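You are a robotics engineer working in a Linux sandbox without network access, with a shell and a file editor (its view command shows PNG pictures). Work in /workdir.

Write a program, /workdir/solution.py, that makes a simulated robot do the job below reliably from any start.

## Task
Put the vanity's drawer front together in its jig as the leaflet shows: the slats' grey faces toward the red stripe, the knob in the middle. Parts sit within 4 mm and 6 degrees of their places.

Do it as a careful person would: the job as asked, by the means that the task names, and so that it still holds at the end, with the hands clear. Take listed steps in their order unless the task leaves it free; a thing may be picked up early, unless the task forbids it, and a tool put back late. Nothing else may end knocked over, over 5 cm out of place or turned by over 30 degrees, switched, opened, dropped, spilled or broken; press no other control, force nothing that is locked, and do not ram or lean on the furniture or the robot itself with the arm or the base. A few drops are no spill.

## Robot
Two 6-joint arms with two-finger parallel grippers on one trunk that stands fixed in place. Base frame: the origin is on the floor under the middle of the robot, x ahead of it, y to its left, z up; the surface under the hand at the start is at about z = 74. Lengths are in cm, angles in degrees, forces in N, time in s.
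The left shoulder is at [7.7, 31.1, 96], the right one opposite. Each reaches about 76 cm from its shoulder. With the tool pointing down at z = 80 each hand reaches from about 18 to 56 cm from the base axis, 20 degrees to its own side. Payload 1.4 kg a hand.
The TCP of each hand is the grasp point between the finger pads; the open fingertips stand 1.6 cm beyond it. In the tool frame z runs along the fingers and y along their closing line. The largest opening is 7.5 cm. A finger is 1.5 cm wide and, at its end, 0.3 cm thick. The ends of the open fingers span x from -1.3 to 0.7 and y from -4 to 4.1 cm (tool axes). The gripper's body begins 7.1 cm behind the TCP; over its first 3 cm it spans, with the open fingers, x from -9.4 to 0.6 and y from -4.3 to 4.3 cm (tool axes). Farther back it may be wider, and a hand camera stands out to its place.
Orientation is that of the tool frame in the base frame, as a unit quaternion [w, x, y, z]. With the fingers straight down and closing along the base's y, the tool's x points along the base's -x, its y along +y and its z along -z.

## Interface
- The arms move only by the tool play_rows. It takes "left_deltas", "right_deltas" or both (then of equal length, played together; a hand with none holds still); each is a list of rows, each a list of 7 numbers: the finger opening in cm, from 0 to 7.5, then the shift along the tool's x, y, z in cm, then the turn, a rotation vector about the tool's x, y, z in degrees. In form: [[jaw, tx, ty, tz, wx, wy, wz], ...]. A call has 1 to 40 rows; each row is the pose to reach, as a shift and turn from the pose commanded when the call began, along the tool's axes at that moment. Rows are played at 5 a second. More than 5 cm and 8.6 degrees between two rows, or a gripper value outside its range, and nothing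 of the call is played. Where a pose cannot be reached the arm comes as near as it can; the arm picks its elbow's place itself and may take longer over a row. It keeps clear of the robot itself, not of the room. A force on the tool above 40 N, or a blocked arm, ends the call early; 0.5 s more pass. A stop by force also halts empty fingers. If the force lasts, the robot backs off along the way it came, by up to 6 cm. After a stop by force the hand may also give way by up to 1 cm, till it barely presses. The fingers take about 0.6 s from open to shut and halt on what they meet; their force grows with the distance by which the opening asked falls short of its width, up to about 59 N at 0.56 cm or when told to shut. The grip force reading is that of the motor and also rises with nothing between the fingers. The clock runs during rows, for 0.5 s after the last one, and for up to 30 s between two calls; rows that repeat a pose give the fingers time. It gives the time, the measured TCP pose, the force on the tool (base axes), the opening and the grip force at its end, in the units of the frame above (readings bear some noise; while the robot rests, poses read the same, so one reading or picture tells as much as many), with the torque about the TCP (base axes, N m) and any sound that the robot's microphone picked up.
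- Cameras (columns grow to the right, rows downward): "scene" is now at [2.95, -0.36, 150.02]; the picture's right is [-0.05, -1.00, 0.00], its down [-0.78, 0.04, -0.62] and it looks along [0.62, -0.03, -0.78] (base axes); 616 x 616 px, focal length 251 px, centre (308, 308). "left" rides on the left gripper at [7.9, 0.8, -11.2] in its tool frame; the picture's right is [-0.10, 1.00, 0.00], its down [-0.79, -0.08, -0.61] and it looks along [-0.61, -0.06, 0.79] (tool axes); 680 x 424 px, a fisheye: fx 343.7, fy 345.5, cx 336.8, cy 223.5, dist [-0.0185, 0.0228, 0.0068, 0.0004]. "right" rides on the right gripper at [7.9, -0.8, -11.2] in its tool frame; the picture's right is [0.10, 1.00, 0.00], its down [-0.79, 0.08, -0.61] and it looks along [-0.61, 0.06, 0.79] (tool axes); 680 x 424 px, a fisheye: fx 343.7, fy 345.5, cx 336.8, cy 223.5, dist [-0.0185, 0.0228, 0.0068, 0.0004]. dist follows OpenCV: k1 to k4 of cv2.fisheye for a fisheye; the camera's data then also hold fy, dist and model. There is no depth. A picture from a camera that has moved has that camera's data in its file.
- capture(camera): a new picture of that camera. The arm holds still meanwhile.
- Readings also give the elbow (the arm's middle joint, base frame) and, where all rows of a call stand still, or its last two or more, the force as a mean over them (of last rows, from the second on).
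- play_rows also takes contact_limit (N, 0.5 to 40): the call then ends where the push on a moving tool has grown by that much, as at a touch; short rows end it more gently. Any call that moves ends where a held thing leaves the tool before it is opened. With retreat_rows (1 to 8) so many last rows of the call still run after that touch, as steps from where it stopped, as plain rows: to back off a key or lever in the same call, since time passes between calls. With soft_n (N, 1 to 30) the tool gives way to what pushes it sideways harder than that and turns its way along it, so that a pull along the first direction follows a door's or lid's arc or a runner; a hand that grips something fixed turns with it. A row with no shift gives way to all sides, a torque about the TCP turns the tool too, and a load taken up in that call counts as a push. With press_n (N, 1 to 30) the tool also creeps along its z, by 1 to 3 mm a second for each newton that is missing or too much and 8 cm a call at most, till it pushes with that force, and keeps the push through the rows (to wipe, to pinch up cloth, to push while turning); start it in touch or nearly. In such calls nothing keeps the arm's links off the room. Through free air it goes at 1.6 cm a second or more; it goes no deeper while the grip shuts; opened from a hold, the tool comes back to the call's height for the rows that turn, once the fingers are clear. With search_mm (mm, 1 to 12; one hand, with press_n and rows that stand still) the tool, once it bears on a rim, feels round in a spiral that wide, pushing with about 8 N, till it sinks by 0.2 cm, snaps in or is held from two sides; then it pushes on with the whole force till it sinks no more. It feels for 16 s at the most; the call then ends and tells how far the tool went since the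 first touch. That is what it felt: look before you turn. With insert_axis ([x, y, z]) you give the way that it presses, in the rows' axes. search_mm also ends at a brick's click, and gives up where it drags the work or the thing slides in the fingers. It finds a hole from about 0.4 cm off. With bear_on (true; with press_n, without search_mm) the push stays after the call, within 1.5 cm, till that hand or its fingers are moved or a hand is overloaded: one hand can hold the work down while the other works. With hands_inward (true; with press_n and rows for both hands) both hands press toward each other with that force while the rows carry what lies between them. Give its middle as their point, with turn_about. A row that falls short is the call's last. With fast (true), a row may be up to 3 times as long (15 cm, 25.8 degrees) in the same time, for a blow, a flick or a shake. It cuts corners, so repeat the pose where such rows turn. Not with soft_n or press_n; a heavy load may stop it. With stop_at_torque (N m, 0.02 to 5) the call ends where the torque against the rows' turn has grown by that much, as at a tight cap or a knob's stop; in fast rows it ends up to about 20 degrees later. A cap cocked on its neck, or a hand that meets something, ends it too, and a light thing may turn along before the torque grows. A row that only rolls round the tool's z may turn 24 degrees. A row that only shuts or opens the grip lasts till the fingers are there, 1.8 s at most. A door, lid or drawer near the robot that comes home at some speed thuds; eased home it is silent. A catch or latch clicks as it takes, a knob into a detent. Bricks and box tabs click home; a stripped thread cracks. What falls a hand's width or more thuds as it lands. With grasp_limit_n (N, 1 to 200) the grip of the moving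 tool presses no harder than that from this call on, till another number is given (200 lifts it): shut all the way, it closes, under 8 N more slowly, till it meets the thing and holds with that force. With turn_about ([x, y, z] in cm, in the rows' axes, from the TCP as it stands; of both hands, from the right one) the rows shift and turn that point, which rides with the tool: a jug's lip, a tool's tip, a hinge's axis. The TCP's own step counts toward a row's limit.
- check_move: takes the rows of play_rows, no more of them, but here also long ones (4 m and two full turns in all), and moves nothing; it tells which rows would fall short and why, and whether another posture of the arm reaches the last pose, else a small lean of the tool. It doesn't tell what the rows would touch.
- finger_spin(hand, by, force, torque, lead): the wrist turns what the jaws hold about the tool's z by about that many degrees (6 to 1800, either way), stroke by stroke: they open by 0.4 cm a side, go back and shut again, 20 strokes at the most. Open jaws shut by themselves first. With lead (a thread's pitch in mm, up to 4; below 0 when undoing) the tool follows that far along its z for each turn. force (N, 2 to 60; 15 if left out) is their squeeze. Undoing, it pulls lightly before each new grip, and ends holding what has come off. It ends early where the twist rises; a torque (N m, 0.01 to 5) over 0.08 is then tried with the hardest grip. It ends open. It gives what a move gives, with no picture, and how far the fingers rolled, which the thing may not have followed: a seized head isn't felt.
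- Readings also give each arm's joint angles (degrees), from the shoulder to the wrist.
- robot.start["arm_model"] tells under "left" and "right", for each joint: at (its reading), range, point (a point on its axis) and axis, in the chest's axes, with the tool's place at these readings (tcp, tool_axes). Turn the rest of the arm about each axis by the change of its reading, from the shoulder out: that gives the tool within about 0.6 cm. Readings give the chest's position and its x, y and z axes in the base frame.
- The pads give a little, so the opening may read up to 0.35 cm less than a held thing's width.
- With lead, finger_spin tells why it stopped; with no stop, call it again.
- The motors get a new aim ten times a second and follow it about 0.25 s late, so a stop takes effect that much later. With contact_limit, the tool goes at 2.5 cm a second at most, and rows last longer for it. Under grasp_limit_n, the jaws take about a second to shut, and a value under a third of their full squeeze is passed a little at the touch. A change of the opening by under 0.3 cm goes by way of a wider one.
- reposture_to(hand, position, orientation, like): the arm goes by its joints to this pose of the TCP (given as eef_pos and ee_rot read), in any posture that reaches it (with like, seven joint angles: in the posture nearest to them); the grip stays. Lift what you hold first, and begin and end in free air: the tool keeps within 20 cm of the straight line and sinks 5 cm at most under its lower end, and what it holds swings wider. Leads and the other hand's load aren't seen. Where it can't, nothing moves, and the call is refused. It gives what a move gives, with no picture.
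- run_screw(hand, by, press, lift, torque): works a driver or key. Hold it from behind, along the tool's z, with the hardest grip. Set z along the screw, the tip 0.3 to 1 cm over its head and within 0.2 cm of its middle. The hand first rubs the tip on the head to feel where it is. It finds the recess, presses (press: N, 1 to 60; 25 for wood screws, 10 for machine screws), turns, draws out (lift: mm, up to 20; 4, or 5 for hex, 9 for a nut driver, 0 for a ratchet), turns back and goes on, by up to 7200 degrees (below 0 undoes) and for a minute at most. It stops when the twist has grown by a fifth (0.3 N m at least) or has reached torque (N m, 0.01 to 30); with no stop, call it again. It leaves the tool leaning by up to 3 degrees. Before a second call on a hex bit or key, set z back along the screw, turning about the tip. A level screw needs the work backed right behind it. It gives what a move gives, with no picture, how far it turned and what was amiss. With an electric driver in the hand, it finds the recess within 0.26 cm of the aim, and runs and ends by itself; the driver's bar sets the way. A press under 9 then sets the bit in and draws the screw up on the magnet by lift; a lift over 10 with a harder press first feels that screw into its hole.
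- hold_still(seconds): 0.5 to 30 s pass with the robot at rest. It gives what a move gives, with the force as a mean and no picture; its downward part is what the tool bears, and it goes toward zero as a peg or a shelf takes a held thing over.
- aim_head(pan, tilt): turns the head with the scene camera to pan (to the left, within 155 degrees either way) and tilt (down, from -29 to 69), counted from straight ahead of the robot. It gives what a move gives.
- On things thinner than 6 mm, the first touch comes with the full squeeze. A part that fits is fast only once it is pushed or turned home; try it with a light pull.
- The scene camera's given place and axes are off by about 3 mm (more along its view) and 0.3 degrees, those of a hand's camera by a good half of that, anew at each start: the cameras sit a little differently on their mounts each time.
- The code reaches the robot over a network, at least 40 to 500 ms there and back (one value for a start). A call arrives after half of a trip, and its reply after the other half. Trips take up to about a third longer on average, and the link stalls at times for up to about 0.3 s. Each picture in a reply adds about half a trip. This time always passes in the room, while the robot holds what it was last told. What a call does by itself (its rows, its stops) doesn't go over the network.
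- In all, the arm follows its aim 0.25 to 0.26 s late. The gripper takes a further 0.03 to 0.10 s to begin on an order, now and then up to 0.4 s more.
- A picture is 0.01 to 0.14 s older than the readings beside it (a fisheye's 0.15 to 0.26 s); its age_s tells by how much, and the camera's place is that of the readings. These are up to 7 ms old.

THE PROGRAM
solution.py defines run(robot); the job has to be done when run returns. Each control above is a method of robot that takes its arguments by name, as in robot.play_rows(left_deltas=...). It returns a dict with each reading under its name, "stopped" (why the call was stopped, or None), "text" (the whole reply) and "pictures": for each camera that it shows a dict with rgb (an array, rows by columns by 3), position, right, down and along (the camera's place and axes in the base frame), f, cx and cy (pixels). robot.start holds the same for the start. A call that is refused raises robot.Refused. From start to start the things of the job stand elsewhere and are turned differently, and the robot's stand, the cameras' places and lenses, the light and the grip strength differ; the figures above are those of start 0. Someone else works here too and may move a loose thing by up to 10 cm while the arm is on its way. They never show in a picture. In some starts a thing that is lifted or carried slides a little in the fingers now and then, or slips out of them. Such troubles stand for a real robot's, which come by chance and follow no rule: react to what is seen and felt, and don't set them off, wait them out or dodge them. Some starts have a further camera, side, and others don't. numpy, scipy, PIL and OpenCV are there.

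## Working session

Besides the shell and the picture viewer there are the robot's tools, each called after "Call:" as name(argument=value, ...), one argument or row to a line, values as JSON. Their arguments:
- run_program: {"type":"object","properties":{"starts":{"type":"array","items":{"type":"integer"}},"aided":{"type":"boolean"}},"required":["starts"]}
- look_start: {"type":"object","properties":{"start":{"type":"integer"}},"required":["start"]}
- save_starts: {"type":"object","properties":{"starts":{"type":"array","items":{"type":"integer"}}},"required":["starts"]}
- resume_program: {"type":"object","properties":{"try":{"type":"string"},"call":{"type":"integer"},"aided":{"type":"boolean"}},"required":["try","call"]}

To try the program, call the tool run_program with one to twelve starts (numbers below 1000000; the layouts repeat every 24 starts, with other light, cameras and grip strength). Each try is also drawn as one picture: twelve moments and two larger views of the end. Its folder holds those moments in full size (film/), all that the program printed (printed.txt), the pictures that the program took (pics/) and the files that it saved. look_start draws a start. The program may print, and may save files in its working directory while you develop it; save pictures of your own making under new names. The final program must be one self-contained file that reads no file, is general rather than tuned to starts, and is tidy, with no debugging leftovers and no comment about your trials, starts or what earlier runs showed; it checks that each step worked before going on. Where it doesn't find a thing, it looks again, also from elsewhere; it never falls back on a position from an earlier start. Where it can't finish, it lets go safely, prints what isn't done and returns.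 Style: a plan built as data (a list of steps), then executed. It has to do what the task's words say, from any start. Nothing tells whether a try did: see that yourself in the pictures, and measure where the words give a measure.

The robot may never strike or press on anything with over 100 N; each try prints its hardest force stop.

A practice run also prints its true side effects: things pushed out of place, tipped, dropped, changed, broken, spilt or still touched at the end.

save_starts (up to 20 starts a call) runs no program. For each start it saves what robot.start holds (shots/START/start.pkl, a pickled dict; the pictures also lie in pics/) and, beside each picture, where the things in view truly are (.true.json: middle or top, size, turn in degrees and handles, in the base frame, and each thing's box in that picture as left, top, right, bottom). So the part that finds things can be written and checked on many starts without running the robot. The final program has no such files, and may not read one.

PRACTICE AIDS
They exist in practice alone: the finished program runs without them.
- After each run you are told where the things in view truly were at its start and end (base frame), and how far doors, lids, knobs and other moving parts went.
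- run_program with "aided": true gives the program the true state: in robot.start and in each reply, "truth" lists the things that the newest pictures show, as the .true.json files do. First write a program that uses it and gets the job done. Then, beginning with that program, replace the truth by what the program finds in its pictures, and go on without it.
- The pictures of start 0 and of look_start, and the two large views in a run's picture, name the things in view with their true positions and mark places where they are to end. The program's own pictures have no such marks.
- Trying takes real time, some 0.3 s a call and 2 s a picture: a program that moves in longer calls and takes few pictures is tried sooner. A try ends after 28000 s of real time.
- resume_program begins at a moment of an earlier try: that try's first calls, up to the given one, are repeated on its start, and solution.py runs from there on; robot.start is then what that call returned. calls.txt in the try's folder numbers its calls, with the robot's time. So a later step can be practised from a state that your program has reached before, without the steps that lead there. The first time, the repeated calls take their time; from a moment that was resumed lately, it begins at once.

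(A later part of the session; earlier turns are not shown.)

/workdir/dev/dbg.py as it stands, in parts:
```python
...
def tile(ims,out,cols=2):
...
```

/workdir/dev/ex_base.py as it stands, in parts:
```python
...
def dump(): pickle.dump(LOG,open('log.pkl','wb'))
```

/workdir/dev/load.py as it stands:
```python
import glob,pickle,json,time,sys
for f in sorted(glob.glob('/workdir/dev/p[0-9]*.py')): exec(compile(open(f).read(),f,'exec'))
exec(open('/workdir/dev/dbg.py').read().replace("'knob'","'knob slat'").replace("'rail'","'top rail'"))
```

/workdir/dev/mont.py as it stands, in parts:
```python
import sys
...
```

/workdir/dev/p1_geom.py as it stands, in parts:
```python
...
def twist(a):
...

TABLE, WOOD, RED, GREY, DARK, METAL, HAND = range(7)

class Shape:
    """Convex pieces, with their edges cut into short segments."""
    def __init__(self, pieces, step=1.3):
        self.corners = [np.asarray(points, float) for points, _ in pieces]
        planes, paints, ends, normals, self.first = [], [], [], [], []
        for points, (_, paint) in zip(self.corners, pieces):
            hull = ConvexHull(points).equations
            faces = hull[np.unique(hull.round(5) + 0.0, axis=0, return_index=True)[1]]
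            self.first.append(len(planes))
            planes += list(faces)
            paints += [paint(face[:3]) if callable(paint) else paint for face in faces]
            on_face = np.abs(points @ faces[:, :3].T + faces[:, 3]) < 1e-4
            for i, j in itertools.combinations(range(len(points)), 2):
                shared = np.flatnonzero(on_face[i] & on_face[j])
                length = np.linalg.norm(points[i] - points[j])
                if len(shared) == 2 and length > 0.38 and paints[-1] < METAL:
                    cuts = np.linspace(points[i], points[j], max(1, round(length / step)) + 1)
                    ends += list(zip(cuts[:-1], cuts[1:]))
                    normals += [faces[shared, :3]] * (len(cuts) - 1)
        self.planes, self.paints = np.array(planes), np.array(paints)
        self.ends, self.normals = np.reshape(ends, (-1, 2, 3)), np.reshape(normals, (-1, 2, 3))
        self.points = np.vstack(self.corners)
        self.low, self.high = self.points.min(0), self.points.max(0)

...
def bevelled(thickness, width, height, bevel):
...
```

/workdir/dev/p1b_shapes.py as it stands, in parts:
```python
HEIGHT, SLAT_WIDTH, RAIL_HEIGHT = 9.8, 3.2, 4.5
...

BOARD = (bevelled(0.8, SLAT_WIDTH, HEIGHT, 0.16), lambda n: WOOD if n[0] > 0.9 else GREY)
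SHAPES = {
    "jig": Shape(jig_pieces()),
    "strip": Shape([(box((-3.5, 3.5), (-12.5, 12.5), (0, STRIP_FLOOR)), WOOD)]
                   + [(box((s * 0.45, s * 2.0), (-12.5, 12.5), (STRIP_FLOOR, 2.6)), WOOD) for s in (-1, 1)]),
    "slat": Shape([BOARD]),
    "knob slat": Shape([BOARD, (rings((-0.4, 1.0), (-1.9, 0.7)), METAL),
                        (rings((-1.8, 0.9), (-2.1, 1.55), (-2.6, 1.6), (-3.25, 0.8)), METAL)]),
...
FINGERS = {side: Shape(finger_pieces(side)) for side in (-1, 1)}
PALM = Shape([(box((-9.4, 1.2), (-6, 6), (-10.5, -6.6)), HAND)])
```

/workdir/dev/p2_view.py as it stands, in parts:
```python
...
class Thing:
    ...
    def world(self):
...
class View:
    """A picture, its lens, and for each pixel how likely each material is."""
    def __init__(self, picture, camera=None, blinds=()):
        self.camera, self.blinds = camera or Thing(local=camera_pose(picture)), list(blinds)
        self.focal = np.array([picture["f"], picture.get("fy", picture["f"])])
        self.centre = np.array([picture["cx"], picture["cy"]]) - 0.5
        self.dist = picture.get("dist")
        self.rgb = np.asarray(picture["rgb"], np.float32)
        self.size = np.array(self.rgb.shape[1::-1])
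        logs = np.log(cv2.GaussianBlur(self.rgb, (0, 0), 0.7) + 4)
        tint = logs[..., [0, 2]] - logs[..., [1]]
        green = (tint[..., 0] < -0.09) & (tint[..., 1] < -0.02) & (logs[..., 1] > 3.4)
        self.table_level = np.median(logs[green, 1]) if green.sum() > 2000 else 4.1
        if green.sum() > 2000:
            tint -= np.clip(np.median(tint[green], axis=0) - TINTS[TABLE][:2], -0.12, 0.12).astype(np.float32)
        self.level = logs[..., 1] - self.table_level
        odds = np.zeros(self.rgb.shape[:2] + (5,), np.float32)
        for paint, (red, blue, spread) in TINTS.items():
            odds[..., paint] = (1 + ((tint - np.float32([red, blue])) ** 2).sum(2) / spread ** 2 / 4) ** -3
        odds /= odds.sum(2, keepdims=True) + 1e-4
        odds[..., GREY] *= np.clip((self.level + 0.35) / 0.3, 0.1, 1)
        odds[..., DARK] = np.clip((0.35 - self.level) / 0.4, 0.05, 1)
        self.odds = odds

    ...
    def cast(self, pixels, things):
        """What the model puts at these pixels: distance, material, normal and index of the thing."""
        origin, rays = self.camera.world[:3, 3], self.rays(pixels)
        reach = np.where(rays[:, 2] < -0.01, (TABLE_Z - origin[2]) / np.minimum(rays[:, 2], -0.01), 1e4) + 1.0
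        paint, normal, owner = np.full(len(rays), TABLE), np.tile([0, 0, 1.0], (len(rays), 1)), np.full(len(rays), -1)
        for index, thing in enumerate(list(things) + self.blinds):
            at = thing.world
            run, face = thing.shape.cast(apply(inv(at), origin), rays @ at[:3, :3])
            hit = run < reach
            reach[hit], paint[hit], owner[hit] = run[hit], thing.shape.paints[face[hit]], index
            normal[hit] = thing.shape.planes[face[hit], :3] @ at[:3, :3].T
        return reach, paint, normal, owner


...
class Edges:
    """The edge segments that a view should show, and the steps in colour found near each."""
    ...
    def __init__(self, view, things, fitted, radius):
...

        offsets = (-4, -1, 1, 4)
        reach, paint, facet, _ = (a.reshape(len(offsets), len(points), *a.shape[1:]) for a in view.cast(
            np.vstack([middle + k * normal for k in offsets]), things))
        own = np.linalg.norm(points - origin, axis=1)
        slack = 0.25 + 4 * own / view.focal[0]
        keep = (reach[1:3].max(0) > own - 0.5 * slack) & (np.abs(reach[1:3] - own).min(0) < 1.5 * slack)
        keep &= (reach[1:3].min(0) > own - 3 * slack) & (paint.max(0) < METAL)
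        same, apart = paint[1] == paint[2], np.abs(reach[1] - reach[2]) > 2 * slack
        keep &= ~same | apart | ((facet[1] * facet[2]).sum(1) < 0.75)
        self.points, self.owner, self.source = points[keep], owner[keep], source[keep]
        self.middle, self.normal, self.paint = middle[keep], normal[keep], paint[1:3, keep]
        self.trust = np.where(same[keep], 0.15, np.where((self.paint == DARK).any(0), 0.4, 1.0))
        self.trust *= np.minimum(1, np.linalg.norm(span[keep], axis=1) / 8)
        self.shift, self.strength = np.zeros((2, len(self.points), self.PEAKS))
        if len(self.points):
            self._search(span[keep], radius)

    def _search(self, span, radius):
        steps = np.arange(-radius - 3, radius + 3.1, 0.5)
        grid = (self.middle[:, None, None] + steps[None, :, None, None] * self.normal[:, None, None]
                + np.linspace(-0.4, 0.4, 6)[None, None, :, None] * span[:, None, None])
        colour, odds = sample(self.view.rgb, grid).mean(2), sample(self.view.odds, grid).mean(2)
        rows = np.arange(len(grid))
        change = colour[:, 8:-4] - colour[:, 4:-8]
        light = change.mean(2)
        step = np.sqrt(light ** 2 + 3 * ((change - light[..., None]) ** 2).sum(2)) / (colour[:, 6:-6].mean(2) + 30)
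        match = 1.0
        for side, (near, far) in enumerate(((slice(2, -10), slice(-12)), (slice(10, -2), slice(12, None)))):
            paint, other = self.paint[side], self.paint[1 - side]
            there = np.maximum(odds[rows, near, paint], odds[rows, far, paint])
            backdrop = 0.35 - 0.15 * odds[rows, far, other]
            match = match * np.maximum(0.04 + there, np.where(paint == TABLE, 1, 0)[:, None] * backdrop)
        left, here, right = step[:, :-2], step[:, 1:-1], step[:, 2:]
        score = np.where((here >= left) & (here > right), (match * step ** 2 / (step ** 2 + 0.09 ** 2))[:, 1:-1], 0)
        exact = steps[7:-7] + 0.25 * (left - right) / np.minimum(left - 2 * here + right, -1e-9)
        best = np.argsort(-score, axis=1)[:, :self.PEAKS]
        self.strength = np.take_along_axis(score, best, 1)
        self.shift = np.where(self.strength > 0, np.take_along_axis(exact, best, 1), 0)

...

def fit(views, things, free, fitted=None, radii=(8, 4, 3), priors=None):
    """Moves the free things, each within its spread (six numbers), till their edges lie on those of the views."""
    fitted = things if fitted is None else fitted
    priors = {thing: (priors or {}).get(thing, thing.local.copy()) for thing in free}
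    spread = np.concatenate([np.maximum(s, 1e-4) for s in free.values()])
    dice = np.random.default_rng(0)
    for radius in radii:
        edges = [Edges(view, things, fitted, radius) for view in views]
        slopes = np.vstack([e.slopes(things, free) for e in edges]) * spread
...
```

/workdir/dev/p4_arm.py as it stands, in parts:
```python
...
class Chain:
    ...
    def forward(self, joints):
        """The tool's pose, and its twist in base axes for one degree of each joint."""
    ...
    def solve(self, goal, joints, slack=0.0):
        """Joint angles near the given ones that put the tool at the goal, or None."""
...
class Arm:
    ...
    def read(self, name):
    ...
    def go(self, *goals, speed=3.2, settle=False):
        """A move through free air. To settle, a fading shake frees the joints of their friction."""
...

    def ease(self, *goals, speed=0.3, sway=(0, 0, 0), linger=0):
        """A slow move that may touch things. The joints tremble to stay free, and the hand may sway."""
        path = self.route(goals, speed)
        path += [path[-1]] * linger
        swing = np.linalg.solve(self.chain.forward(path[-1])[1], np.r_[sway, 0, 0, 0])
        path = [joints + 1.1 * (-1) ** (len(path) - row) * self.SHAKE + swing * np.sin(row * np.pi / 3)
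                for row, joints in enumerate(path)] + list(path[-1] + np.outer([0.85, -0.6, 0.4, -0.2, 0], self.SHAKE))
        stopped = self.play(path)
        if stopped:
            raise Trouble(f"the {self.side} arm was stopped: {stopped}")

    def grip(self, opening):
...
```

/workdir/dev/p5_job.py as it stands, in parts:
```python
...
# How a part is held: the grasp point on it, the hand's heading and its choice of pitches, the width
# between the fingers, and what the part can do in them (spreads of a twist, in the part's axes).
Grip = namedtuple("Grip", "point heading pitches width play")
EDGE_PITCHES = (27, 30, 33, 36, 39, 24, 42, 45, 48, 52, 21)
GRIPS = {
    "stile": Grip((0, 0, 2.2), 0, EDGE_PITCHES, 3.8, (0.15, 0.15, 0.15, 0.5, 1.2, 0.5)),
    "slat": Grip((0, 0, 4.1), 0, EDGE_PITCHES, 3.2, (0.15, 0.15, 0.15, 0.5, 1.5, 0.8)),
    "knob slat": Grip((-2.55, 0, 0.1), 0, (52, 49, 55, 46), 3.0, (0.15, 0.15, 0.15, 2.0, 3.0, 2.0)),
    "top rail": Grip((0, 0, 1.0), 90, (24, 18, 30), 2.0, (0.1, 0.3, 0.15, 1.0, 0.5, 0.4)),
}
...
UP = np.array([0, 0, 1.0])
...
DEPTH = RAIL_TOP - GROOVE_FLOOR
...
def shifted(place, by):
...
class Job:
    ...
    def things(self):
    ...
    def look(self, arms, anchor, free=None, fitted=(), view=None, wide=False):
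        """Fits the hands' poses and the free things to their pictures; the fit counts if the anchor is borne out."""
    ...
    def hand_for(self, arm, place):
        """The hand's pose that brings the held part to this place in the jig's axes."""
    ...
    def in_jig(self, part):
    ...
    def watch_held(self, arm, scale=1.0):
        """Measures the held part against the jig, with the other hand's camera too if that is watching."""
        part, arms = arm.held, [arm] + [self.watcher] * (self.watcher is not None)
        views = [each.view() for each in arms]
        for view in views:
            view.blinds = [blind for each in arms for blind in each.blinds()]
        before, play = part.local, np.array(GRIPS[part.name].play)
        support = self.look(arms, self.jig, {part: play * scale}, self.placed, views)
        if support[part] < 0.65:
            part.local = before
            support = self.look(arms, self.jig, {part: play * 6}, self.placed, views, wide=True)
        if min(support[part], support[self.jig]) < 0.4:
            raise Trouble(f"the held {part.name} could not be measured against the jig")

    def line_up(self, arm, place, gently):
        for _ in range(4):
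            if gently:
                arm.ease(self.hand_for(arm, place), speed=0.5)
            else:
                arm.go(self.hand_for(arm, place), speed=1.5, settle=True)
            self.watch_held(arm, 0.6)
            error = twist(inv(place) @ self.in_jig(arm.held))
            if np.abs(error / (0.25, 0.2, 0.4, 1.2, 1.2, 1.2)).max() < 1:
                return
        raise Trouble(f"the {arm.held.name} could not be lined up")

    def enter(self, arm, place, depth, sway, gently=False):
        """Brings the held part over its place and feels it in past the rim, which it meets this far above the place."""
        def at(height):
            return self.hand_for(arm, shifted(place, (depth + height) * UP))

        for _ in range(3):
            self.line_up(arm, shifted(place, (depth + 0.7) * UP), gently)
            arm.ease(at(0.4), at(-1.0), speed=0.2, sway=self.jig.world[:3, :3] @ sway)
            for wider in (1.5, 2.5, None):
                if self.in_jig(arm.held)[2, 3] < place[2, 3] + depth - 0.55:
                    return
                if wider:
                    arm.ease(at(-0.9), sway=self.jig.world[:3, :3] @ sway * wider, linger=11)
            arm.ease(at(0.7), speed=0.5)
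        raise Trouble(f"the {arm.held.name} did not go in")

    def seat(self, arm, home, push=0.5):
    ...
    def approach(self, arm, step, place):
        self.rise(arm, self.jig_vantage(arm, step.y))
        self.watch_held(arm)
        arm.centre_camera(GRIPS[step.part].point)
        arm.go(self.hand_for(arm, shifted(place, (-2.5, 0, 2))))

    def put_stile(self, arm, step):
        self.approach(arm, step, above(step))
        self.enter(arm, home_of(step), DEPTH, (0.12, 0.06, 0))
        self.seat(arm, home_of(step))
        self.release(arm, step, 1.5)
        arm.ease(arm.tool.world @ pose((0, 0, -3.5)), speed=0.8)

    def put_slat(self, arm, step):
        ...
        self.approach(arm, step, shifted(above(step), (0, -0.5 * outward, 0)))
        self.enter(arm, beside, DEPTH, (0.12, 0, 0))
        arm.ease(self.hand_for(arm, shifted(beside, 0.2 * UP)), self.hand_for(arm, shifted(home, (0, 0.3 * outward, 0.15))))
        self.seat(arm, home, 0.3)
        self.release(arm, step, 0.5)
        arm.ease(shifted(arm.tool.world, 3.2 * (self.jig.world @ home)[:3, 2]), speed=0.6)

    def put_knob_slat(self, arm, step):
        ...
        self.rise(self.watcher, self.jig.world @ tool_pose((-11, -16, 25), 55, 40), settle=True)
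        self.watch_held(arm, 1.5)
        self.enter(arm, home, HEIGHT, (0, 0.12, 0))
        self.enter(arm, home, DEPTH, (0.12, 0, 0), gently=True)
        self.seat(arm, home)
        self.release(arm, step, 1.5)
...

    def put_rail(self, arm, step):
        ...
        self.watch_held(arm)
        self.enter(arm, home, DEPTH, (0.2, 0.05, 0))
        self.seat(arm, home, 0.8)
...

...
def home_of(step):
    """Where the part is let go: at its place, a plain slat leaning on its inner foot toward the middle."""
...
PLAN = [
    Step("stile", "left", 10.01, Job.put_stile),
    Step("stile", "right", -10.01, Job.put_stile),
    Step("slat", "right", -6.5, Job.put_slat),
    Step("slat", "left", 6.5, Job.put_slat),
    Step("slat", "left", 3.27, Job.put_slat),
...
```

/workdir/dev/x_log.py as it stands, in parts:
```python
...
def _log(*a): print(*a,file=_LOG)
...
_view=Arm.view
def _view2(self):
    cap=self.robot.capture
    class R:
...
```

View /workdir/v/a.png

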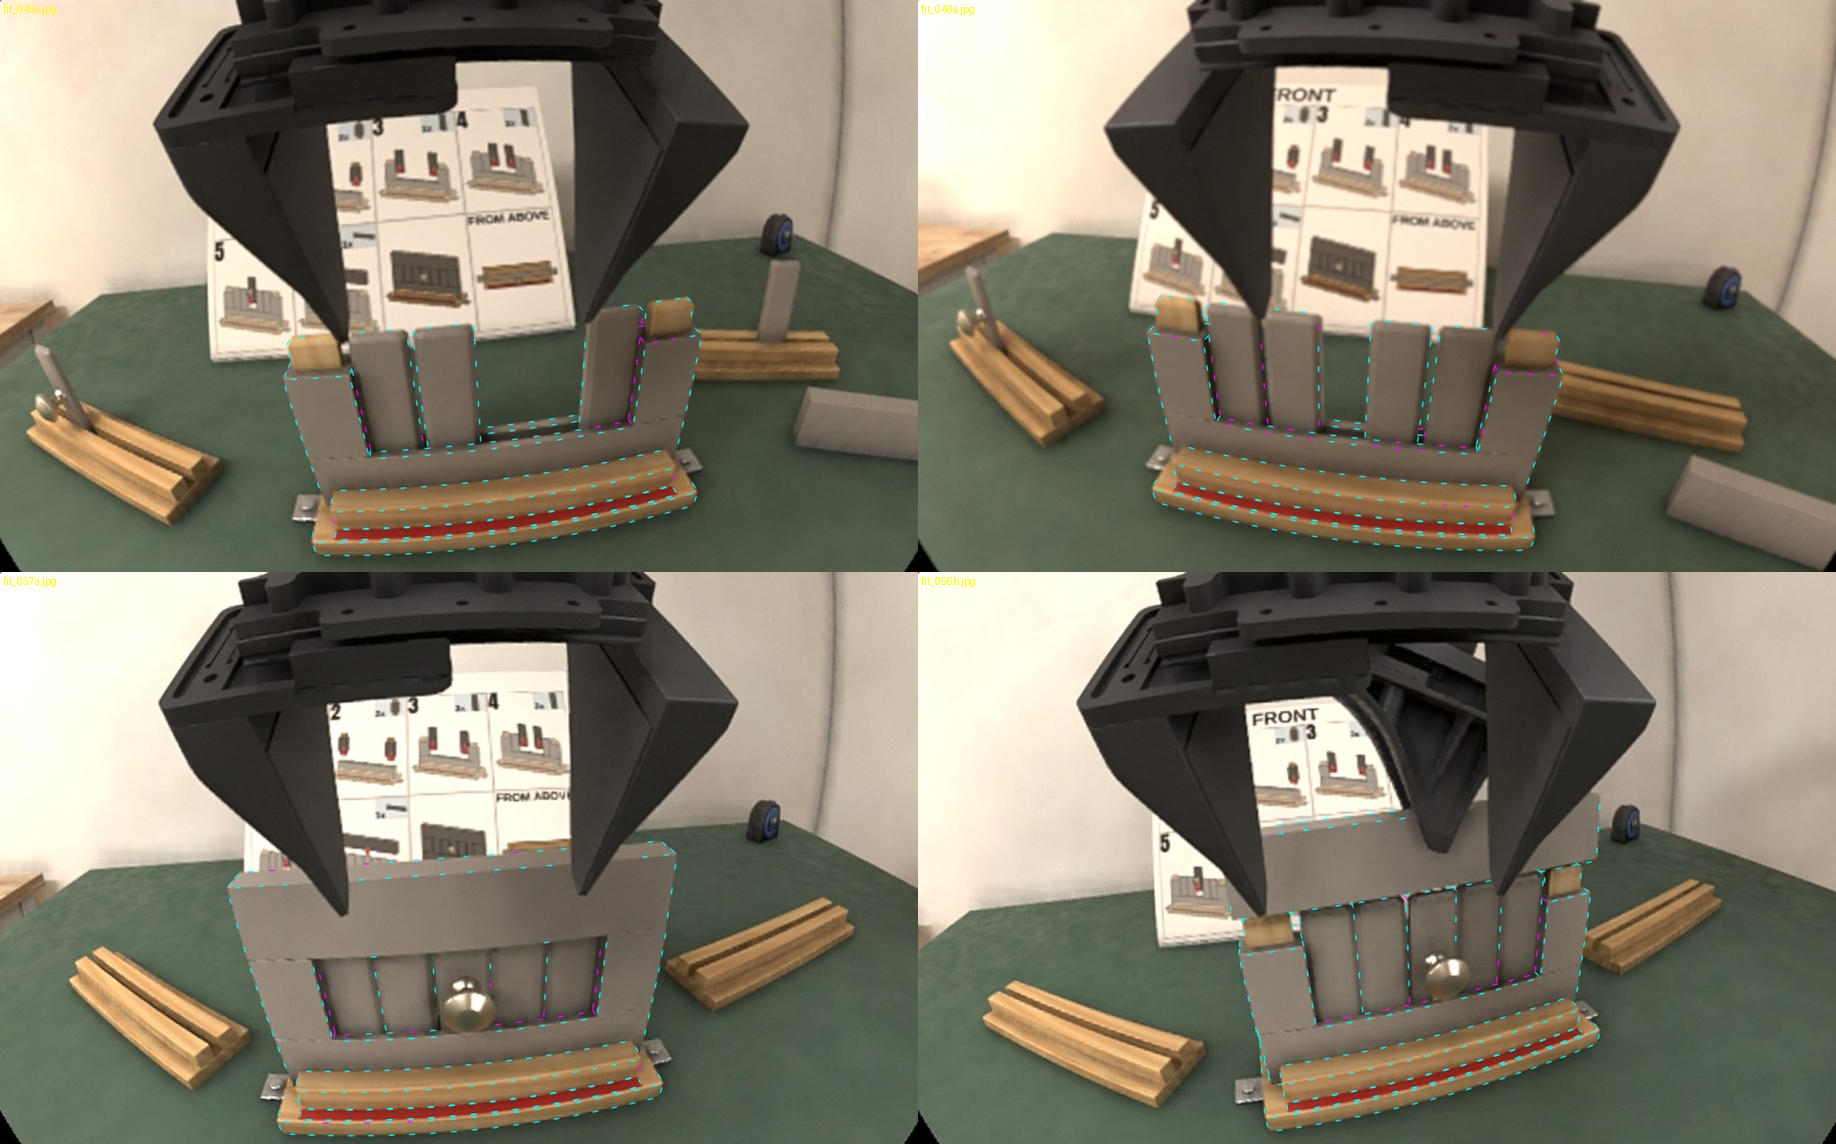

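```bash
cd /workdir; for s in 13 24 28 34 36 42; do echo "## $s"; python3 - <<E
import re
L=open('runs/010_start$s/log.txt').read().splitlines()
for i,l in enumerate(L):
    if l.startswith("== release [('slat'"):
        g=lambda l:re.search(r'held \[(.*?)\]',l)[1].split()
        a,b=g(L[i-2]),g(L[i-1])
        f=next(x for x in L[i:] if x.startswith('      slat'))
        print(l[20:36],'slide y',a[1],'roll',a[3],re.search(r'F\[.*?\]',L[i-2])[0],'seat y',b[1],'z',b[2],'roll',b[3],'-> ',f.split('in jig')[1])
E
done; python3 - <<'E'
exec(open('dev/load.py').read())
print([twist(home_of(s)) for s in PLAN[2:6]])
E
```

```text
## 13
 'right', -6.5), slide y -5.95 roll -6.59 F[2.2, 1.6, -1.0] seat y -5.86 z 8.89 roll -6.84 ->   [-0.   -6.49  8.86 -0.03 -0.08  0.  ]
 'left', 6.5), 0 slide y 5.97 roll 6.64 F[-0.7, 1.0, -0.8] seat y 5.88 z 9.04 roll 7.03 ->   [-0.    6.44  8.89  0.05 -0.1  -0.01]
 'left', 3.27),  slide y 2.53 roll 5.92 F[-1.9, -0.3, -0.3] seat y 2.47 z 9.28 roll 6.41 ->   [0.   2.99 8.86 0.26 0.22 0.  ]
 'right', -3.27) slide y -2.48 roll -5.84 F[-0.8, 0.6, 1.0] seat y -2.46 z 9.53 roll -6.28 ->   [ 0.   -2.84  8.87 -0.39  0.19 -0.01]
## 24
 'right', -6.5), slide y -5.89 roll -6.61 F[-2.6, -1.5, -0.8] seat y -5.88 z 8.91 roll -7.17 ->   [ 0.   -6.48  8.87 -0.21  0.16 -0.01]
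 'left', 6.5), 0 slide y 5.9 roll 6.68 F[0.0, 1.0, -0.7] seat y 5.88 z 9.14 roll 7.02 ->   [ 0.    6.46  8.91  0.27  0.25 -0.01]
 'left', 3.27),  slide y 2.71 roll 6.65 F[-0.7, 1.5, -0.5] seat y 2.61 z 9.03 roll 7.04 ->   [ 0.    3.25  8.86 -0.4   0.   -0.01]
 'right', -3.27) slide y -2.83 roll -6.78 F[-2.1, -0.5, -1.1] seat y -2.67 z 8.99 roll -6.92 ->   [-0.   -3.26  8.86 -0.05 -0.08 -0.  ]
## 28
 'right', -6.5), slide y -6.08 roll -6.9 F[3.7, 2.5, -0.4] seat y -5.86 z 8.83 roll -7.01 ->   [ 0.   -6.49  8.88 -0.1   0.13 -0.01]
 'left', 6.5), 0 slide y 6. roll 6.75 F[0.5, -0.5, 0.6] seat y 5.98 z 9.08 roll 7.19 ->   [-0.    6.44  8.87 -0.42 -0.12 -0.  ]
 'left', 3.27),  slide y 2.63 roll 6.33 F[1.1, -1.9, -0.4] seat y 2.67 z 8.95 roll 6.91 ->   [-0.    3.25  8.85 -0.1  -0.1  -0.01]
 'right', -3.27) slide y -2.8 roll -6.69 F[-0.9, 0.1, -0.3] seat y -2.66 z 9. roll -6.93 ->   [-0.   -3.27  8.88  0.   -0.15  0.  ]
## 34
 'right', -6.5), slide y -6.02 roll -6.7 F[0.5, 0.5, -0.4] seat y -5.9 z 8.87 roll -6.93 ->   [ 0.   -6.49  8.86  0.13  0.17 -0.01]
 'left', 6.5), 0 slide y 5.99 roll 6.7 F[4.2, -4.3, 1.6] seat y 5.87 z 9.02 roll 7.03 ->   [-0.    6.48  8.86  0.37  0.01  0.  ]
 'left', 3.27),  slide y 2.86 roll 6.44 F[0.7, -0.9, -0.4] seat y 2.79 z 9.03 roll 7.06 ->   [-0.    3.26  8.85  0.3  -0.19  0.02]
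 'right', -3.27) slide y -2.8 roll -6.64 F[1.7, 0.7, 0.7] seat y -2.64 z 8.94 roll -6.76 ->   [-0.   -3.28  8.87 -0.08 -0.15 -0.  ]
## 36
 'right', -6.5), slide y -5.97 roll -6.83 F[0.5, 0.2, 0.5] seat y -5.88 z 8.93 roll -7.16 ->   [-0.   -6.48  8.85 -0.16 -0.2   0.  ]
 'left', 6.5), 0 slide y 6.09 roll 6.77 F[-2.3, -0.3, -0.2] seat y 5.84 z 8.96 roll 7.04 ->   [ 0.    6.45  8.98  0.18  0.04 -0.02]
 'left', 3.27),  slide y 2.76 roll 6.49 F[-0.6, 0.1, -0.5] seat y 2.66 z 9.08 roll 6.83 ->   [ 0.    3.26  8.85  0.02 -0.11 -0.01]
 'right', -3.27) slide y -2.84 roll -6.9 F[1.2, 0.8, -0.6] seat y -2.59 z 8.94 roll -6.93 ->   [ 0.   -3.11  8.81 -0.04 -0.09  0.01]
## 42
 'right', -6.5), slide y -5.95 roll -6.55 F[0.5, 0.5, 0.1] seat y -5.85 z 8.79 roll -6.93 ->   [-0.   -6.49  8.75  0.47 -0.41  0.01]
 'left', 6.5), 0 slide y 6. roll 6.69 F[1.8, -2.1, 0.3] seat y 5.9 z 9.01 roll 6.93 ->   [ 0.    6.45  8.89  0.53  0.21 -0.  ]
 'left', 3.27),  slide y 2.69 roll 6.5 F[-1.1, 0.8, -0.7] seat y 2.64 z 8.95 roll 6.92 ->   [-0.    3.23  8.87  0.07 -0.1  -0.  ]
 'right', -3.27) slide y -2.85 roll -6.76 F[1.3, 1.1, 0.5] seat y -2.68 z 8.86 roll -6.97 ->   [-0.   -3.27  8.84  0.22 -0.24 -0.01]
[array([ 0.  , -5.89,  9.09, -7.  ,  0.  ,  0.  ]), array([0.  , 5.89, 9.09, 7.  , 0.  , 0.  ]), array([0.  , 2.66, 9.09, 7.  , 0.  , 0.  ]), array([ 0.  , -2.66,  9.09, -7.  ,  0.  ,  0.  ])]
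```

```bash
cd /workdir; awk '/do \[\(.slat., .right., -3.27/{f=1} /do \[\(.knob/{f=0} f' runs/010_start13/log.txt | tail -n +12 | sed -e 's/drsti[^|]*|\?//g; s/stile:[0-9.]* //g' | cut -c1-230; python3 dev/mont.py v/a.png 2 0.9 runs/010_start13/fit_045a.jpg runs/010_start24/fit_042a.jpg
```

```text
      strip [-0.01  0.01  0.   -0.   -0.   -0.03]  at [ 59.43 -30.4   74.    -0.    -0.   -19.53]
      slat [ 0.   -0.11  0.01 -0.15  1.23 -0.02]  at [ 57.79 -35.03  80.11   0.07   1.25 -19.55]
 right go<pick n15 t250.1 at [ 54.69 -33.99  88.72] err [ 0.01 -0.09  0.03] F[-1.4, -0.3, -0.1] w5.39 
   truth  plsla [48.0, 1.5, 82.9] y0 t0 | plsla [48.0, -2.0, 82.9] y0 t0 | plsla [48.0, -11.5, 82.9] y0 t0 | 
  fit#43 r12 strip:0.95 slat:0.94
      tool [-0.04  0.02 -0.09  0.09 -0.53 -0.05] 
      strip [ 0.04 -0.12 -0.    0.    0.   -0.07]  at [ 59.43 -30.53  74.    -0.     0.   -19.6 ]
      slat [-0.   -0.05  0.01 -0.04  0.13  0.01]  at [ 57.77 -35.2   80.12   0.05   1.38 -19.61]
 right go<pick n18 t254.8 at [ 57.95 -35.19  84.32] err [0.08 0.03 0.1 ] F[-0.5, 0.4, 0.9] w5.39 
 right grip<close_on n3 t256.3 at [ 57.95 -35.21  84.32] err [0.08 0.01 0.1 ] F[0.5, 0.5, 0.0] w3.08 
 right ease<pick n11 t259.2 at [ 57.89 -35.23  87.15] err [-0.06 -0.02 -0.16] F[0.9, 0.7, -0.5] w3.07 held [ 10.12 -30.38   8.96   0.28   1.5  -19.4 ] 
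 right go<rise n17 t263.4 at [40.18 -8.09 95.86] err [ 0.   -0.09 -0.14] F[0.4, 0.7, -0.2] w3.07 held [-7.97 -3.35 17.68  0.04  5.46  0.23] 
   truth  plsla [48.0, 1.5, 82.9] y0 t0 | plsla [48.0, -2.0, 82.9] y0 t0 | plsla [48.0, -11.5, 82.9] y0 t0 | plsla [40.0, -8.2, 90.8] y1 t2 | 
  fit#44 r12 jig:0.97 slat:0.62 slat:0.67 slat:0.41 slat:0.80
      tool [ 0.09  0.29  0.27  0.3  -0.56 -0.18] 
      slat [-0.07  0.02 -0.15 -0.13  0.2  -0.09]  in jig [-8.   -3.07 17.24 -0.44  5.1   0.19]
 right go<approach n3 t265.2 at [45.15 -6.67 92.49] err [-0.16 -0.28 -0.02] F[-1.5, -0.6, -0.2] w3.07 held [-2.68 -2.4  14.16 -6.45  0.21 -0.18] 
== enter [1.8999999999999995, (0.12, 0, 0)] 371s
 right go<line_up n15 t268.9 at [47.79 -6.42 89.95] err [-0.02 -0.03 -0.06] F[0.0, -1.0, 0.4] w3.07 held [-0.03 -2.18 11.62 -6.89  0.07 -0.07] 
   truth  plsla [48.0, 1.5, 82.9] y0 t0 | plsla [48.0, -2.0, 82.9] y0 t0 | plsla [48.0, -11.5, 82.9] y0 t0 | plsla [48.0, -7.2, 85.5] y1 t7 | 
  fit#45 r12 jig:0.94 slat:0.79 slat:0.80 slat:0.22 slat:0.87
      tool [-0.11 -0.03 -0.2  -0.41 -0.2  -0.07] 
      slat [ 0.01 -0.01 -0.06  0.04 -0.35 -0.05]  in jig [ 0.   -2.17 11.79 -6.52 -0.46  0.17]
 right ease<enter n15 t273.1 at [47.71 -6.5  88.39] err [-0.12 -0.12  0.02] F[0.0, 0.5, -0.6] w3.07 held [-0.15 -2.29 10.01 -7.07  0.32 -0.18] 
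 right ease<put_slat n11 t276.0 at [47.71 -6.79 88.11] err [-0.12  0.39  0.48] F[-0.8, 0.6, 1.0] w3.07 held [-0.13 -2.48  9.71 -5.84  0.08 -0.29] 
 right ease<seat n9 t278.5 at [47.7  -6.73 87.92] err [-0.12  0.15  0.75] F[1.0, 1.1, 3.0] w3.07 held [-0.11 -2.46  9.53 -6.28 -0.21 -0.38] 
== release [('slat', 'right', -3.27), 0.5] 387s
 right grip<release n3 t279.9 at [47.9  -6.74 87.94] err [0.07 0.14 0.77] F[-0.1, 0.0, 0.2] w3.65 
 right ease<put_slat n12 t283.1 at [47.9  -6.38 91.11] err [ 0.   -0.03 -0.01] F[0.5, -0.3, -0.6] w3.65 
== check [-3.27] 391s
 right go<rise n5 t284.8 at [38.66 -6.55 93.88] err [-0.02 -0.18 -0.12] F[0.1, 0.6, -0.1] w7.48 
   truth  plsla [48.0, 1.5, 82.9] y0 t0 | plsla [48.0, -2.0, 82.9] y0 t0 | plsla [48.0, -11.5, 82.9] y0 t0 | plsla [48.0, -7.9, 82.9] y0 t0 | 
  fit#46 r12 jig:0.97 slat:0.84 slat:0.62 slat:0.67 slat:0.93
      tool [ 0.06 -0.16  0.2   0.48  0.35  0.17] 
      slat [ 0.    0.43 -0.06 -0.39  0.19 -0.01]  in jig [ 0.   -2.84  8.87 -0.39  0.19 -0.01]
```

View /workdir/v/a.png

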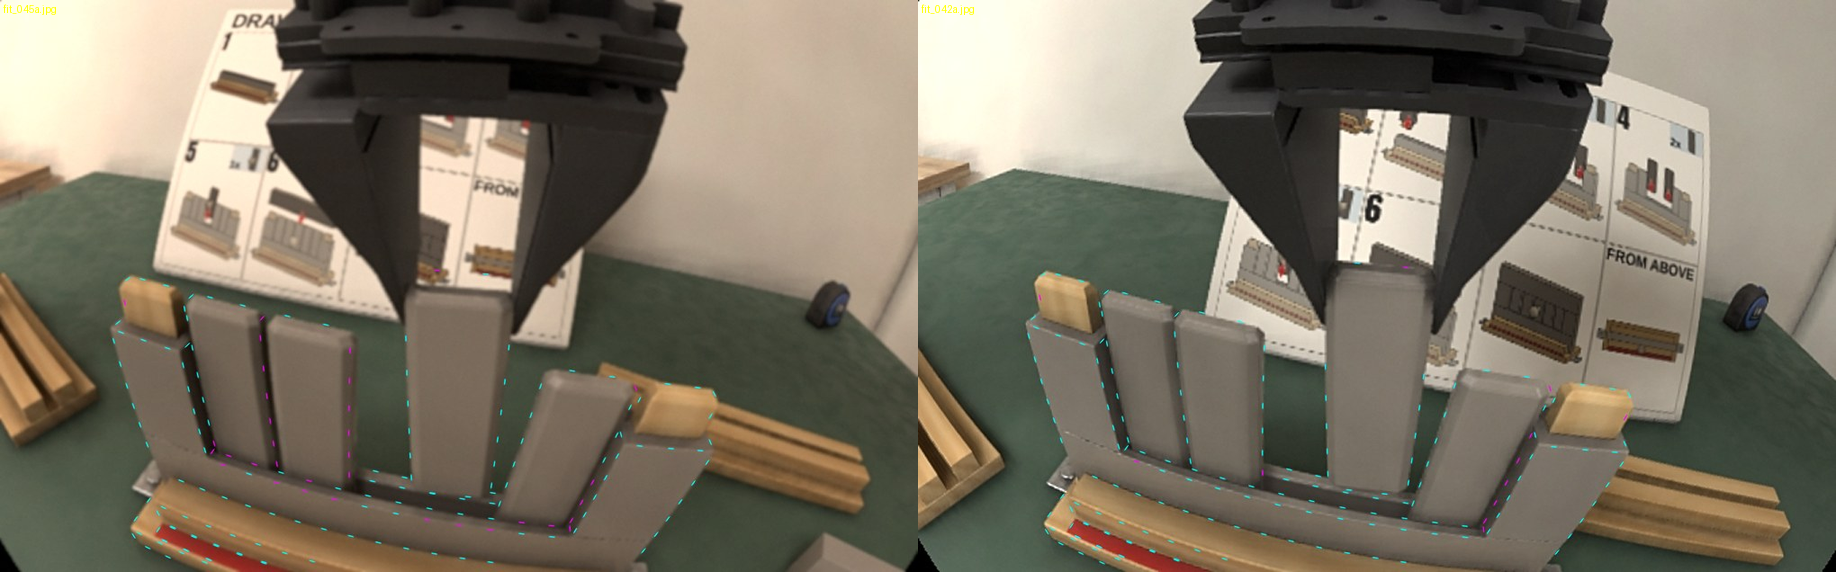

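```bash
cd /workdir; cat > dev/resid.py <<'E'
# believed pose of the held part after each look, against the truth
import sys,re,glob,numpy as np
np.set_printoptions(precision=2,suppress=True,linewidth=200)
allr={}
for d in sorted(glob.glob(sys.argv[1])):
    L=open(d+'/log.txt').read().splitlines(); truth=[];step='';out=[];last=None;holding=False
    def flush():
        global last
        if last:
            n,name,r=last; allr.setdefault(name,[]).append(r)
            if np.abs(r[:3]).max()>0.27 or abs(r[3])>2: out.append(f'{step} #{n} {r}')
        last=None
    for l in L:
        if l.startswith('== do'): step=re.search(r"\(\'(.*?)\', \'(.*?)\', (.*?)\)",l); name=step[1]; step=f'{step[1]}{step[3]}'
        if re.match(r' (left|right) ',l): flush(); holding=' held ' in l
        if l.startswith('   truth'): truth=[(m[1],np.array(eval(m[2])),float(m[3]),float(m[4])) for m in re.finditer(r'(\w+) (\[.*?\]) y(\S+) t(\S+)',l)]
        m=re.match(r'  fit#(\d+)',l)
        if m: n=m[1]
        m=re.match(r'\s+(?:kept )?([a-z ]+) (?:\[(.*?)\])?\s+in jig \[(.*?)\]',l)
        if m and holding and truth:
            v=np.array(m[3].split(),float); c=v[:3]+(48,-5,74)
            if 'knob' in m[1]:
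                p=np.radians(v[4]); c=c+(-1.4*np.cos(p),-1.4*np.radians(v[5]),1.4*np.sin(p))
            if 'stile' in m[1]: c=c+(0,0,0.05)
            t=min(truth,key=lambda t:np.linalg.norm(t[1]-c))
            last=(n,name,np.r_[c-t[1],np.hypot(v[3],v[4])-t[3],v[5]-t[2]])
    flush()
    print(d)
    for o in out: print('   ',o)
for k,r in allr.items(): print(k,len(r),'median',np.median(r,0),'sd',np.std(r,0))
E
python3 dev/resid.py 'runs/010*' | grep -v knob.slat0
cat > /tmp/t.py <<'E'
exec(open('dev/load.py').read())
from PIL import Image
def pic(f):
    j=json.load(open(f[:-4]+'.json')); j['rgb']=np.array(Image.open(f).convert('RGB')); return j
for s in (13,24,28,34,36,42):
    fs=sorted(glob.glob(f'runs/010_start{s}/pics/*_right.png'))
    out=[]
    for f in fs[4:6]+fs[9:11]+fs[14:16]:
        v=View(pic(f)); lv=v.level[::-1,::-1]
        slat=np.median(lv[240:290,320:350]); top=np.median(lv[222:232,320:350]); back=np.percentile(lv[110:190,320:350],[20,50,80])
        out.append(f'{slat:.2f} {top:.2f} {back}')
    print(s,' | '.join(out[1::2]+out[:1]))
E
python3 /tmp/t.py
```

```text
runs/010_start13
    slat-3.27 #44 [ 0.    0.13  0.44  3.12 -0.81]
    slat-3.27 #45 [ 0.    0.03  0.29 -0.46 -0.83]
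runs/010_start24
runs/010_start28
runs/010_start34
runs/010_start36
    stile10.01 #9 [ 0.25  0.    0.3   3.06 -0.45]
    stile10.01 #10 [ 0.14 -0.01  0.18 -2.62 -0.28]
    stile10.01 #11 [ 0.19 -0.02  0.12 -2.61  0.  ]
runs/010_start42
    slat-6.5 #26 [ 0.12  0.01 -0.31 -0.21  0.14]
    slat-3.27 #45 [ 0.09  0.06 -0.34 -1.3  -0.21]
stile 29 median [ 0.15  0.01 -0.02 -0.37 -0.08] sd [0.05 0.05 0.1  0.99 0.38]
slat 57 median [ 0.04 -0.02 -0.07 -0.08  0.02] sd [0.08 0.08 0.14 0.72 0.45]
knob slat 32 median [-0.01 -0.08 -0.05 -0.07  0.79] sd [0.39 0.21 0.35 2.06 6.66]
top rail 2 median [ 0.24 -0.12 -0.15 -0.36 -0.14] sd [0.   0.04 0.02 0.18 0.  ]
13 0.36 0.38 [0.04 0.48 1.04] | 0.44 0.41 [0.48 0.99 1.01] | 0.37 0.01 [0.05 0.68 0.71] | 0.45 0.45 [0.18 0.43 1.  ]
24 0.43 0.44 [0.14 0.42 0.97] | 0.48 0.48 [0.55 1.03 1.05] | 0.41 0.42 [0.64 1.   1.04] | 0.53 0.53 [0.36 0.57 0.93]
28 0.44 0.46 [0.04 0.74 1.08] | 0.43 0.44 [0.57 1.11 1.12] | 0.47 0.49 [0.4  0.98 1.06] | 0.49 0.49 [0.12 0.61 1.05]
34 0.38 0.40 [0.04 0.68 1.11] | 0.36 0.23 [0.45 1.06 1.08] | 0.38 0.40 [0.12 0.46 1.11] | 0.49 0.49 [0.25 0.69 1.1 ]
36 0.44 0.46 [0.2  0.64 1.16] | 0.41 0.41 [0.14 0.61 1.15] | 0.41 0.42 [0.14 0.43 1.15] | 0.49 0.50 [0.26 0.66 1.13]
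42 0.39 0.40 [-0.24  0.01  1.05] | 0.46 0.46 [0.79 1.04 1.05] | 0.22 0.06 [0.01 0.37 0.59] | 0.47 0.47 [-0.11  0.17  0.93]
```

```bash
cd /workdir; python3 - <<'E'
def sub(p,*pairs):
    s=open(p).read()
    for a,b in pairs:
        assert s.count(a)==1,(p,a,s.count(a))
        s=s.replace(a,b)
    open(p,'w').write(s)
sub('dev/p1_geom.py',
 ('TABLE, WOOD, RED, GREY, DARK, METAL, HAND = range(7)','TABLE, WOOD, RED, GREY, SHADED, DARK, BACKDROP, METAL, HAND = range(9)'),
 ('max(1, round(length / step)) + 1)','max(round(length / step), 3 if length > 2.5 else 1) + 1)'))
sub('dev/p1b_shapes.py',
 ('''BOARD = (bevelled(0.8, SLAT_WIDTH, HEIGHT, 0.16), lambda n: WOOD if n[0] > 0.9 else GREY)
''','''def board(face):
    return bevelled(0.8, SLAT_WIDTH, HEIGHT, 0.16), lambda n: WOOD if n[0] > 0.9 else face


'''),
 ('Shape([BOARD])','Shape([board(GREY)])'),('Shape([BOARD, (','Shape([board(SHADED), ('))
sub('dev/p2_view.py',
 ('self.rgb.shape[:2] + (5,)','self.rgb.shape[:2] + (METAL,)'),
 ('''        odds[..., GREY] *= np.clip((self.level + 0.35) / 0.3, 0.1, 1)
''','''        white = np.clip((self.level - 0.7) / 0.25, 0, 0.75)
        odds[..., BACKDROP] = np.maximum(odds[..., TABLE], odds[..., GREY] * white)
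        odds[..., GREY] *= 1 - white
        odds[..., SHADED] = np.maximum(odds[..., GREY], np.clip((-0.4 - self.level) / 0.4, 0, 1))
        odds[..., GREY] *= np.clip((self.level + 0.35) / 0.3, 0.1, 1)
'''),
 ('np.full(len(rays), TABLE)','np.full(len(rays), BACKDROP)'),
 ('np.where(paint == TABLE, 1, 0)','np.where(paint == BACKDROP, 1, 0)'),
 ('''        same, apart = paint[1] == paint[2], np.abs(reach[1] - reach[2]) > 2 * slack
''','''        same = (paint[1] == paint[2]) | np.isin(paint[1:3], (GREY, SHADED)).all(0)
        apart = np.abs(reach[1] - reach[2]) > 2 * slack
'''),
 ('''def fit(views,''','''def evidence(views, things, thing):
    """How strongly the views speak for this thing being just where it is, as a log likelihood."""
    edges = [Edges(view, things, [thing], 3) for view in views]
    return sum(e.trust @ np.log(1 + (e.strength * np.exp(-0.5 * (e.shift / 0.9) ** 2)).sum(1) / 0.05) for e in edges)


def fit(views,'''))
sub('dev/p4_arm.py',
 ('''    def ease(self, *goals, speed=0.3, sway=(0, 0, 0), linger=0):
        """A slow move that may touch things. The joints tremble to stay free, and the hand may sway."""''',
  '''    def ease(self, *goals, speed=0.3, sway=(0, 0, 0), wag=0, linger=0):
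        """A slow move that may touch things. The joints tremble to stay free; the hand may sway, and wag about z."""'''),
 ('''        swing = np.linalg.solve(self.chain.forward(path[-1])[1], np.r_[sway, 0, 0, 0])
        path = [joints + 1.1 * (-1) ** (len(path) - row) * self.SHAKE + swing * np.sin(row * np.pi / 3)
''','''        swings = np.linalg.solve(self.chain.forward(path[-1])[1], np.transpose([[*sway, 0, 0, 0], [0] * 5 + [wag]]))
        path = [joints + 1.1 * (-1) ** (len(path) - row) * self.SHAKE + swings @ np.sin(row * np.pi / np.array([3, 4.5]))
'''))
sub('dev/p5_job.py',
 ('''# between the fingers, and what the part can do in them (spreads of a twist, in the part's axes).
Grip = namedtuple("Grip", "point heading pitches width play")''',
  '''# between the fingers, and how far off the part may sit in them, held firm or after a slide (spreads
# of a twist in the part's axes).
Grip = namedtuple("Grip", "point heading pitches width play slide")'''),
 ('3.8, (0.15, 0.15, 0.15, 0.5, 1.2, 0.5))','3.8, (0.15, 0.15, 0.15, 0.5, 1.2, 0.5), (0.6, 0.15, 1, 0.6, 6, 0.5))'),
 ('3.2, (0.15, 0.15, 0.15, 0.5, 1.5, 0.8))','3.2, (0.15, 0.15, 0.15, 0.5, 1.5, 0.6), (0.6, 0.15, 1, 0.6, 6, 0.6))'),
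 ('(0.15, 0.15, 0.15, 2.0, 3.0, 2.0))','(0.12, 0.15, 0.12, 1.0, 1.0, 0.2), (0.4, 0.2, 0.8, 1.5, 7, 0.3))'),
 ('(0.1, 0.3, 0.15, 1.0, 0.5, 0.4))','(0.1, 0.3, 0.15, 1.0, 0.5, 0.4), (0.1, 0.8, 1, 7, 0.5, 0.4))'),
 ('''        before, play = part.local, np.array(GRIPS[part.name].play)
        support = self.look(arms, self.jig, {part: play * scale}, self.placed, views)
        if support[part] < 0.65:
            part.local = before
            support = self.look(arms, self.jig, {part: play * 6}, self.placed, views, wide=True)
        if min(support[part], support[self.jig]) < 0.4:
''','''        grip, before, guesses = GRIPS[part.name], part.local, []
        for spread, wide, head_start in ((np.multiply(grip.play, scale), False, 4), (grip.slide, True, 0)):
            part.local = before
            support = self.look(arms, self.jig, {part: spread}, self.placed, views, wide)
            guesses.append((evidence(views, self.things(), part) + head_start, part.local, support))
        _, part.local, support = max(guesses, key=lambda guess: guess[0])
        if min(support[part], support[self.jig]) < 0.4:
'''),
 ('''    def line_up(self, arm, place, gently):
        for _ in range(4):
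            if gently:
                arm.ease(self.hand_for(arm, place), speed=0.5)
            else:
                arm.go(self.hand_for(arm, place), speed=1.5, settle=True)
            self.watch_held(arm, 0.6)
''','''    def line_up(self, arm, place, hemmed_in):
        for _ in range(4):
            if hemmed_in:
                arm.ease(self.hand_for(arm, place), speed=0.5)
                self.look(arm, self.jig, fitted=self.placed)
            else:
                arm.go(self.hand_for(arm, place), speed=1.5, settle=True)
                self.watch_held(arm, 0.6)
'''),
 ('''    def enter(self, arm, place, depth, sway, gently=False):''','''    def enter(self, arm, place, depth, across, hemmed_in=False):'''),
 ('''        def at(height):
            return self.hand_for(arm, shifted(place, (depth + height) * UP))

        for _ in range(3):
            self.line_up(arm, shifted(place, (depth + 0.7) * UP), gently)
            arm.ease(at(0.4), at(-1.0), speed=0.2, sway=self.jig.world[:3, :3] @ sway)
            for wider in (1.5, 2.5, None):
                if self.in_jig(arm.held)[2, 3] < place[2, 3] + depth - 0.55:
                    return
                if wider:
                    arm.ease(at(-0.9), sway=self.jig.world[:3, :3] @ sway * wider, linger=11)
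            arm.ease(at(0.7), speed=0.5)
''','''        def at(height, aside=0):
            return self.hand_for(arm, shifted(place, (depth + height) * UP + np.multiply(aside, across)))

        sway = 0.12 * self.jig.world[:3, :3] @ across
        for asides in ((0,), (0, -0.25, 0.25), (0, -0.45, 0.45)):
            self.line_up(arm, shifted(place, (depth + 0.7) * UP), hemmed_in)
            for aside in asides:
                arm.ease(at(0.4, aside), at(-1.1, aside), speed=0.2, sway=sway)
                for push in (1.4, 2.0, None):
                    sunk = place[2, 3] + depth - self.in_jig(arm.held)[2, 3]
                    if sunk > 0.65:
                        return
                    if push and (push < 2 or sunk > 0.2):
                        arm.ease(at(-push, aside), sway=1.6 * sway, wag=2.5, linger=12)
                arm.ease(at(0.7, aside), speed=0.5)
'''),
 ('self.enter(arm, home_of(step), DEPTH, (0.12, 0.06, 0))','self.enter(arm, home_of(step), DEPTH, (1, 0.4, 0))'),
 ('''        self.enter(arm, beside, DEPTH, (0.12, 0, 0))
        arm.ease(self.hand_for(arm, shifted(beside, 0.2 * UP)), self.hand_for(arm, shifted(home, (0, 0.3 * outward, 0.15))))
        self.seat(arm, home, 0.3)
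''','''        self.enter(arm, beside, DEPTH, (1, 0, 0))
        self.seat(arm, beside)
        lift = (0.2 + np.clip(self.in_jig(arm.held)[2, 3] - home[2, 3], -0.2, 0.8)) * UP
        arm.ease(*[self.hand_for(arm, shifted(home, lift + (0, y * outward, 0))) for y in (-0.3, 0.45)])
        self.seat(arm, shifted(home, (0, 0.15 * outward, 0)), 0.3)
'''),
 ('''        self.watch_held(arm, 1.5)
        self.enter(arm, home, HEIGHT, (0, 0.12, 0))
        self.enter(arm, home, DEPTH, (0.12, 0, 0), gently=True)
''','''        self.watch_held(arm)
        self.enter(arm, home, HEIGHT, (0, 1, 0))
        self.enter(arm, home, DEPTH, (1, 0, 0), hemmed_in=True)
'''),
 ('self.enter(arm, home, DEPTH, (0.2, 0.05, 0))','self.enter(arm, home, DEPTH, (1.3, 0.4, 0))'))
sub('dev/x_log.py',
 ('''def _view2(self):
''','''_CAPS={'left':0,'right':0,'scene':0}
def _view2(self):
    _CAPS[self.side]+=1
'''))
open('dev/x_log.py','a').write('''_KEYS={id(v):k for k,v in {**SHAPES,**FINGERS,'palm':PALM}.items()}
class _P(pickle.Pickler):
    def persistent_id(self,o):
        if isinstance(o,type) and globals().get(o.__name__) is o and o.__name__ in('Job','Arm','Chain','Thing'): return ('cls',o.__name__)
        if isinstance(o,Shape): return ('shape',_KEYS[id(o)])
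        if o is _JOB[0].robot or (isinstance(o,np.ndarray) and o.size>50000) or (callable(o) and not isinstance(o,type) and getattr(o,'__qualname__','').startswith(('Job.','_wrap'))): return ('none',0)
def _dump(name,job,*args):
    with open(f'state_{_N[0]+1:03d}_{name}.pkl','wb') as f: _P(f).dump((job,args,dict(_CAPS)))
_evid=evidence
def evidence(*a):
    r=_evid(*a);_log('      evidence',round(float(r),1));return r
_watch=Job.watch_held
def _watch2(self,arm,*a):
    _dump('watch',self,arm,*a)
    try: return _watch(self,arm,*a)
    finally: _log('      kept',arm.held.name,f' in jig {twist(self.in_jig(arm.held))}')
Job.watch_held=_watch2
''')
E
python3 dev/build.py dev/x_log.py; python3 - <<'E'
exec(open('/workdir/dev/load.py').read())
from PIL import Image
def pic(f):
    j=json.load(open(f[:-4]+'.json')); j['rgb']=np.array(Image.open(f).convert('RGB')); return j
fs=sorted(glob.glob('/workdir/runs/010_start24/pics/*_left.png'))
ims=[]
for f in (fs[9],fs[20]):
    v=View(pic(f)); ims+=[v.rgb.astype(np.uint8)[::-1,::-1],(v.odds[::-1,::-1][...,[GREY,BACKDROP,SHADED]]*255).astype(np.uint8)]
tile(ims,'/workdir/v/a.png')
E
```

```text
['dev/p1_geom.py', 'dev/p1b_shapes.py', 'dev/p2_view.py', 'dev/p3_find.py', 'dev/p4_arm.py', 'dev/p5_job.py', 'dev/x_log.py'] 1157
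```

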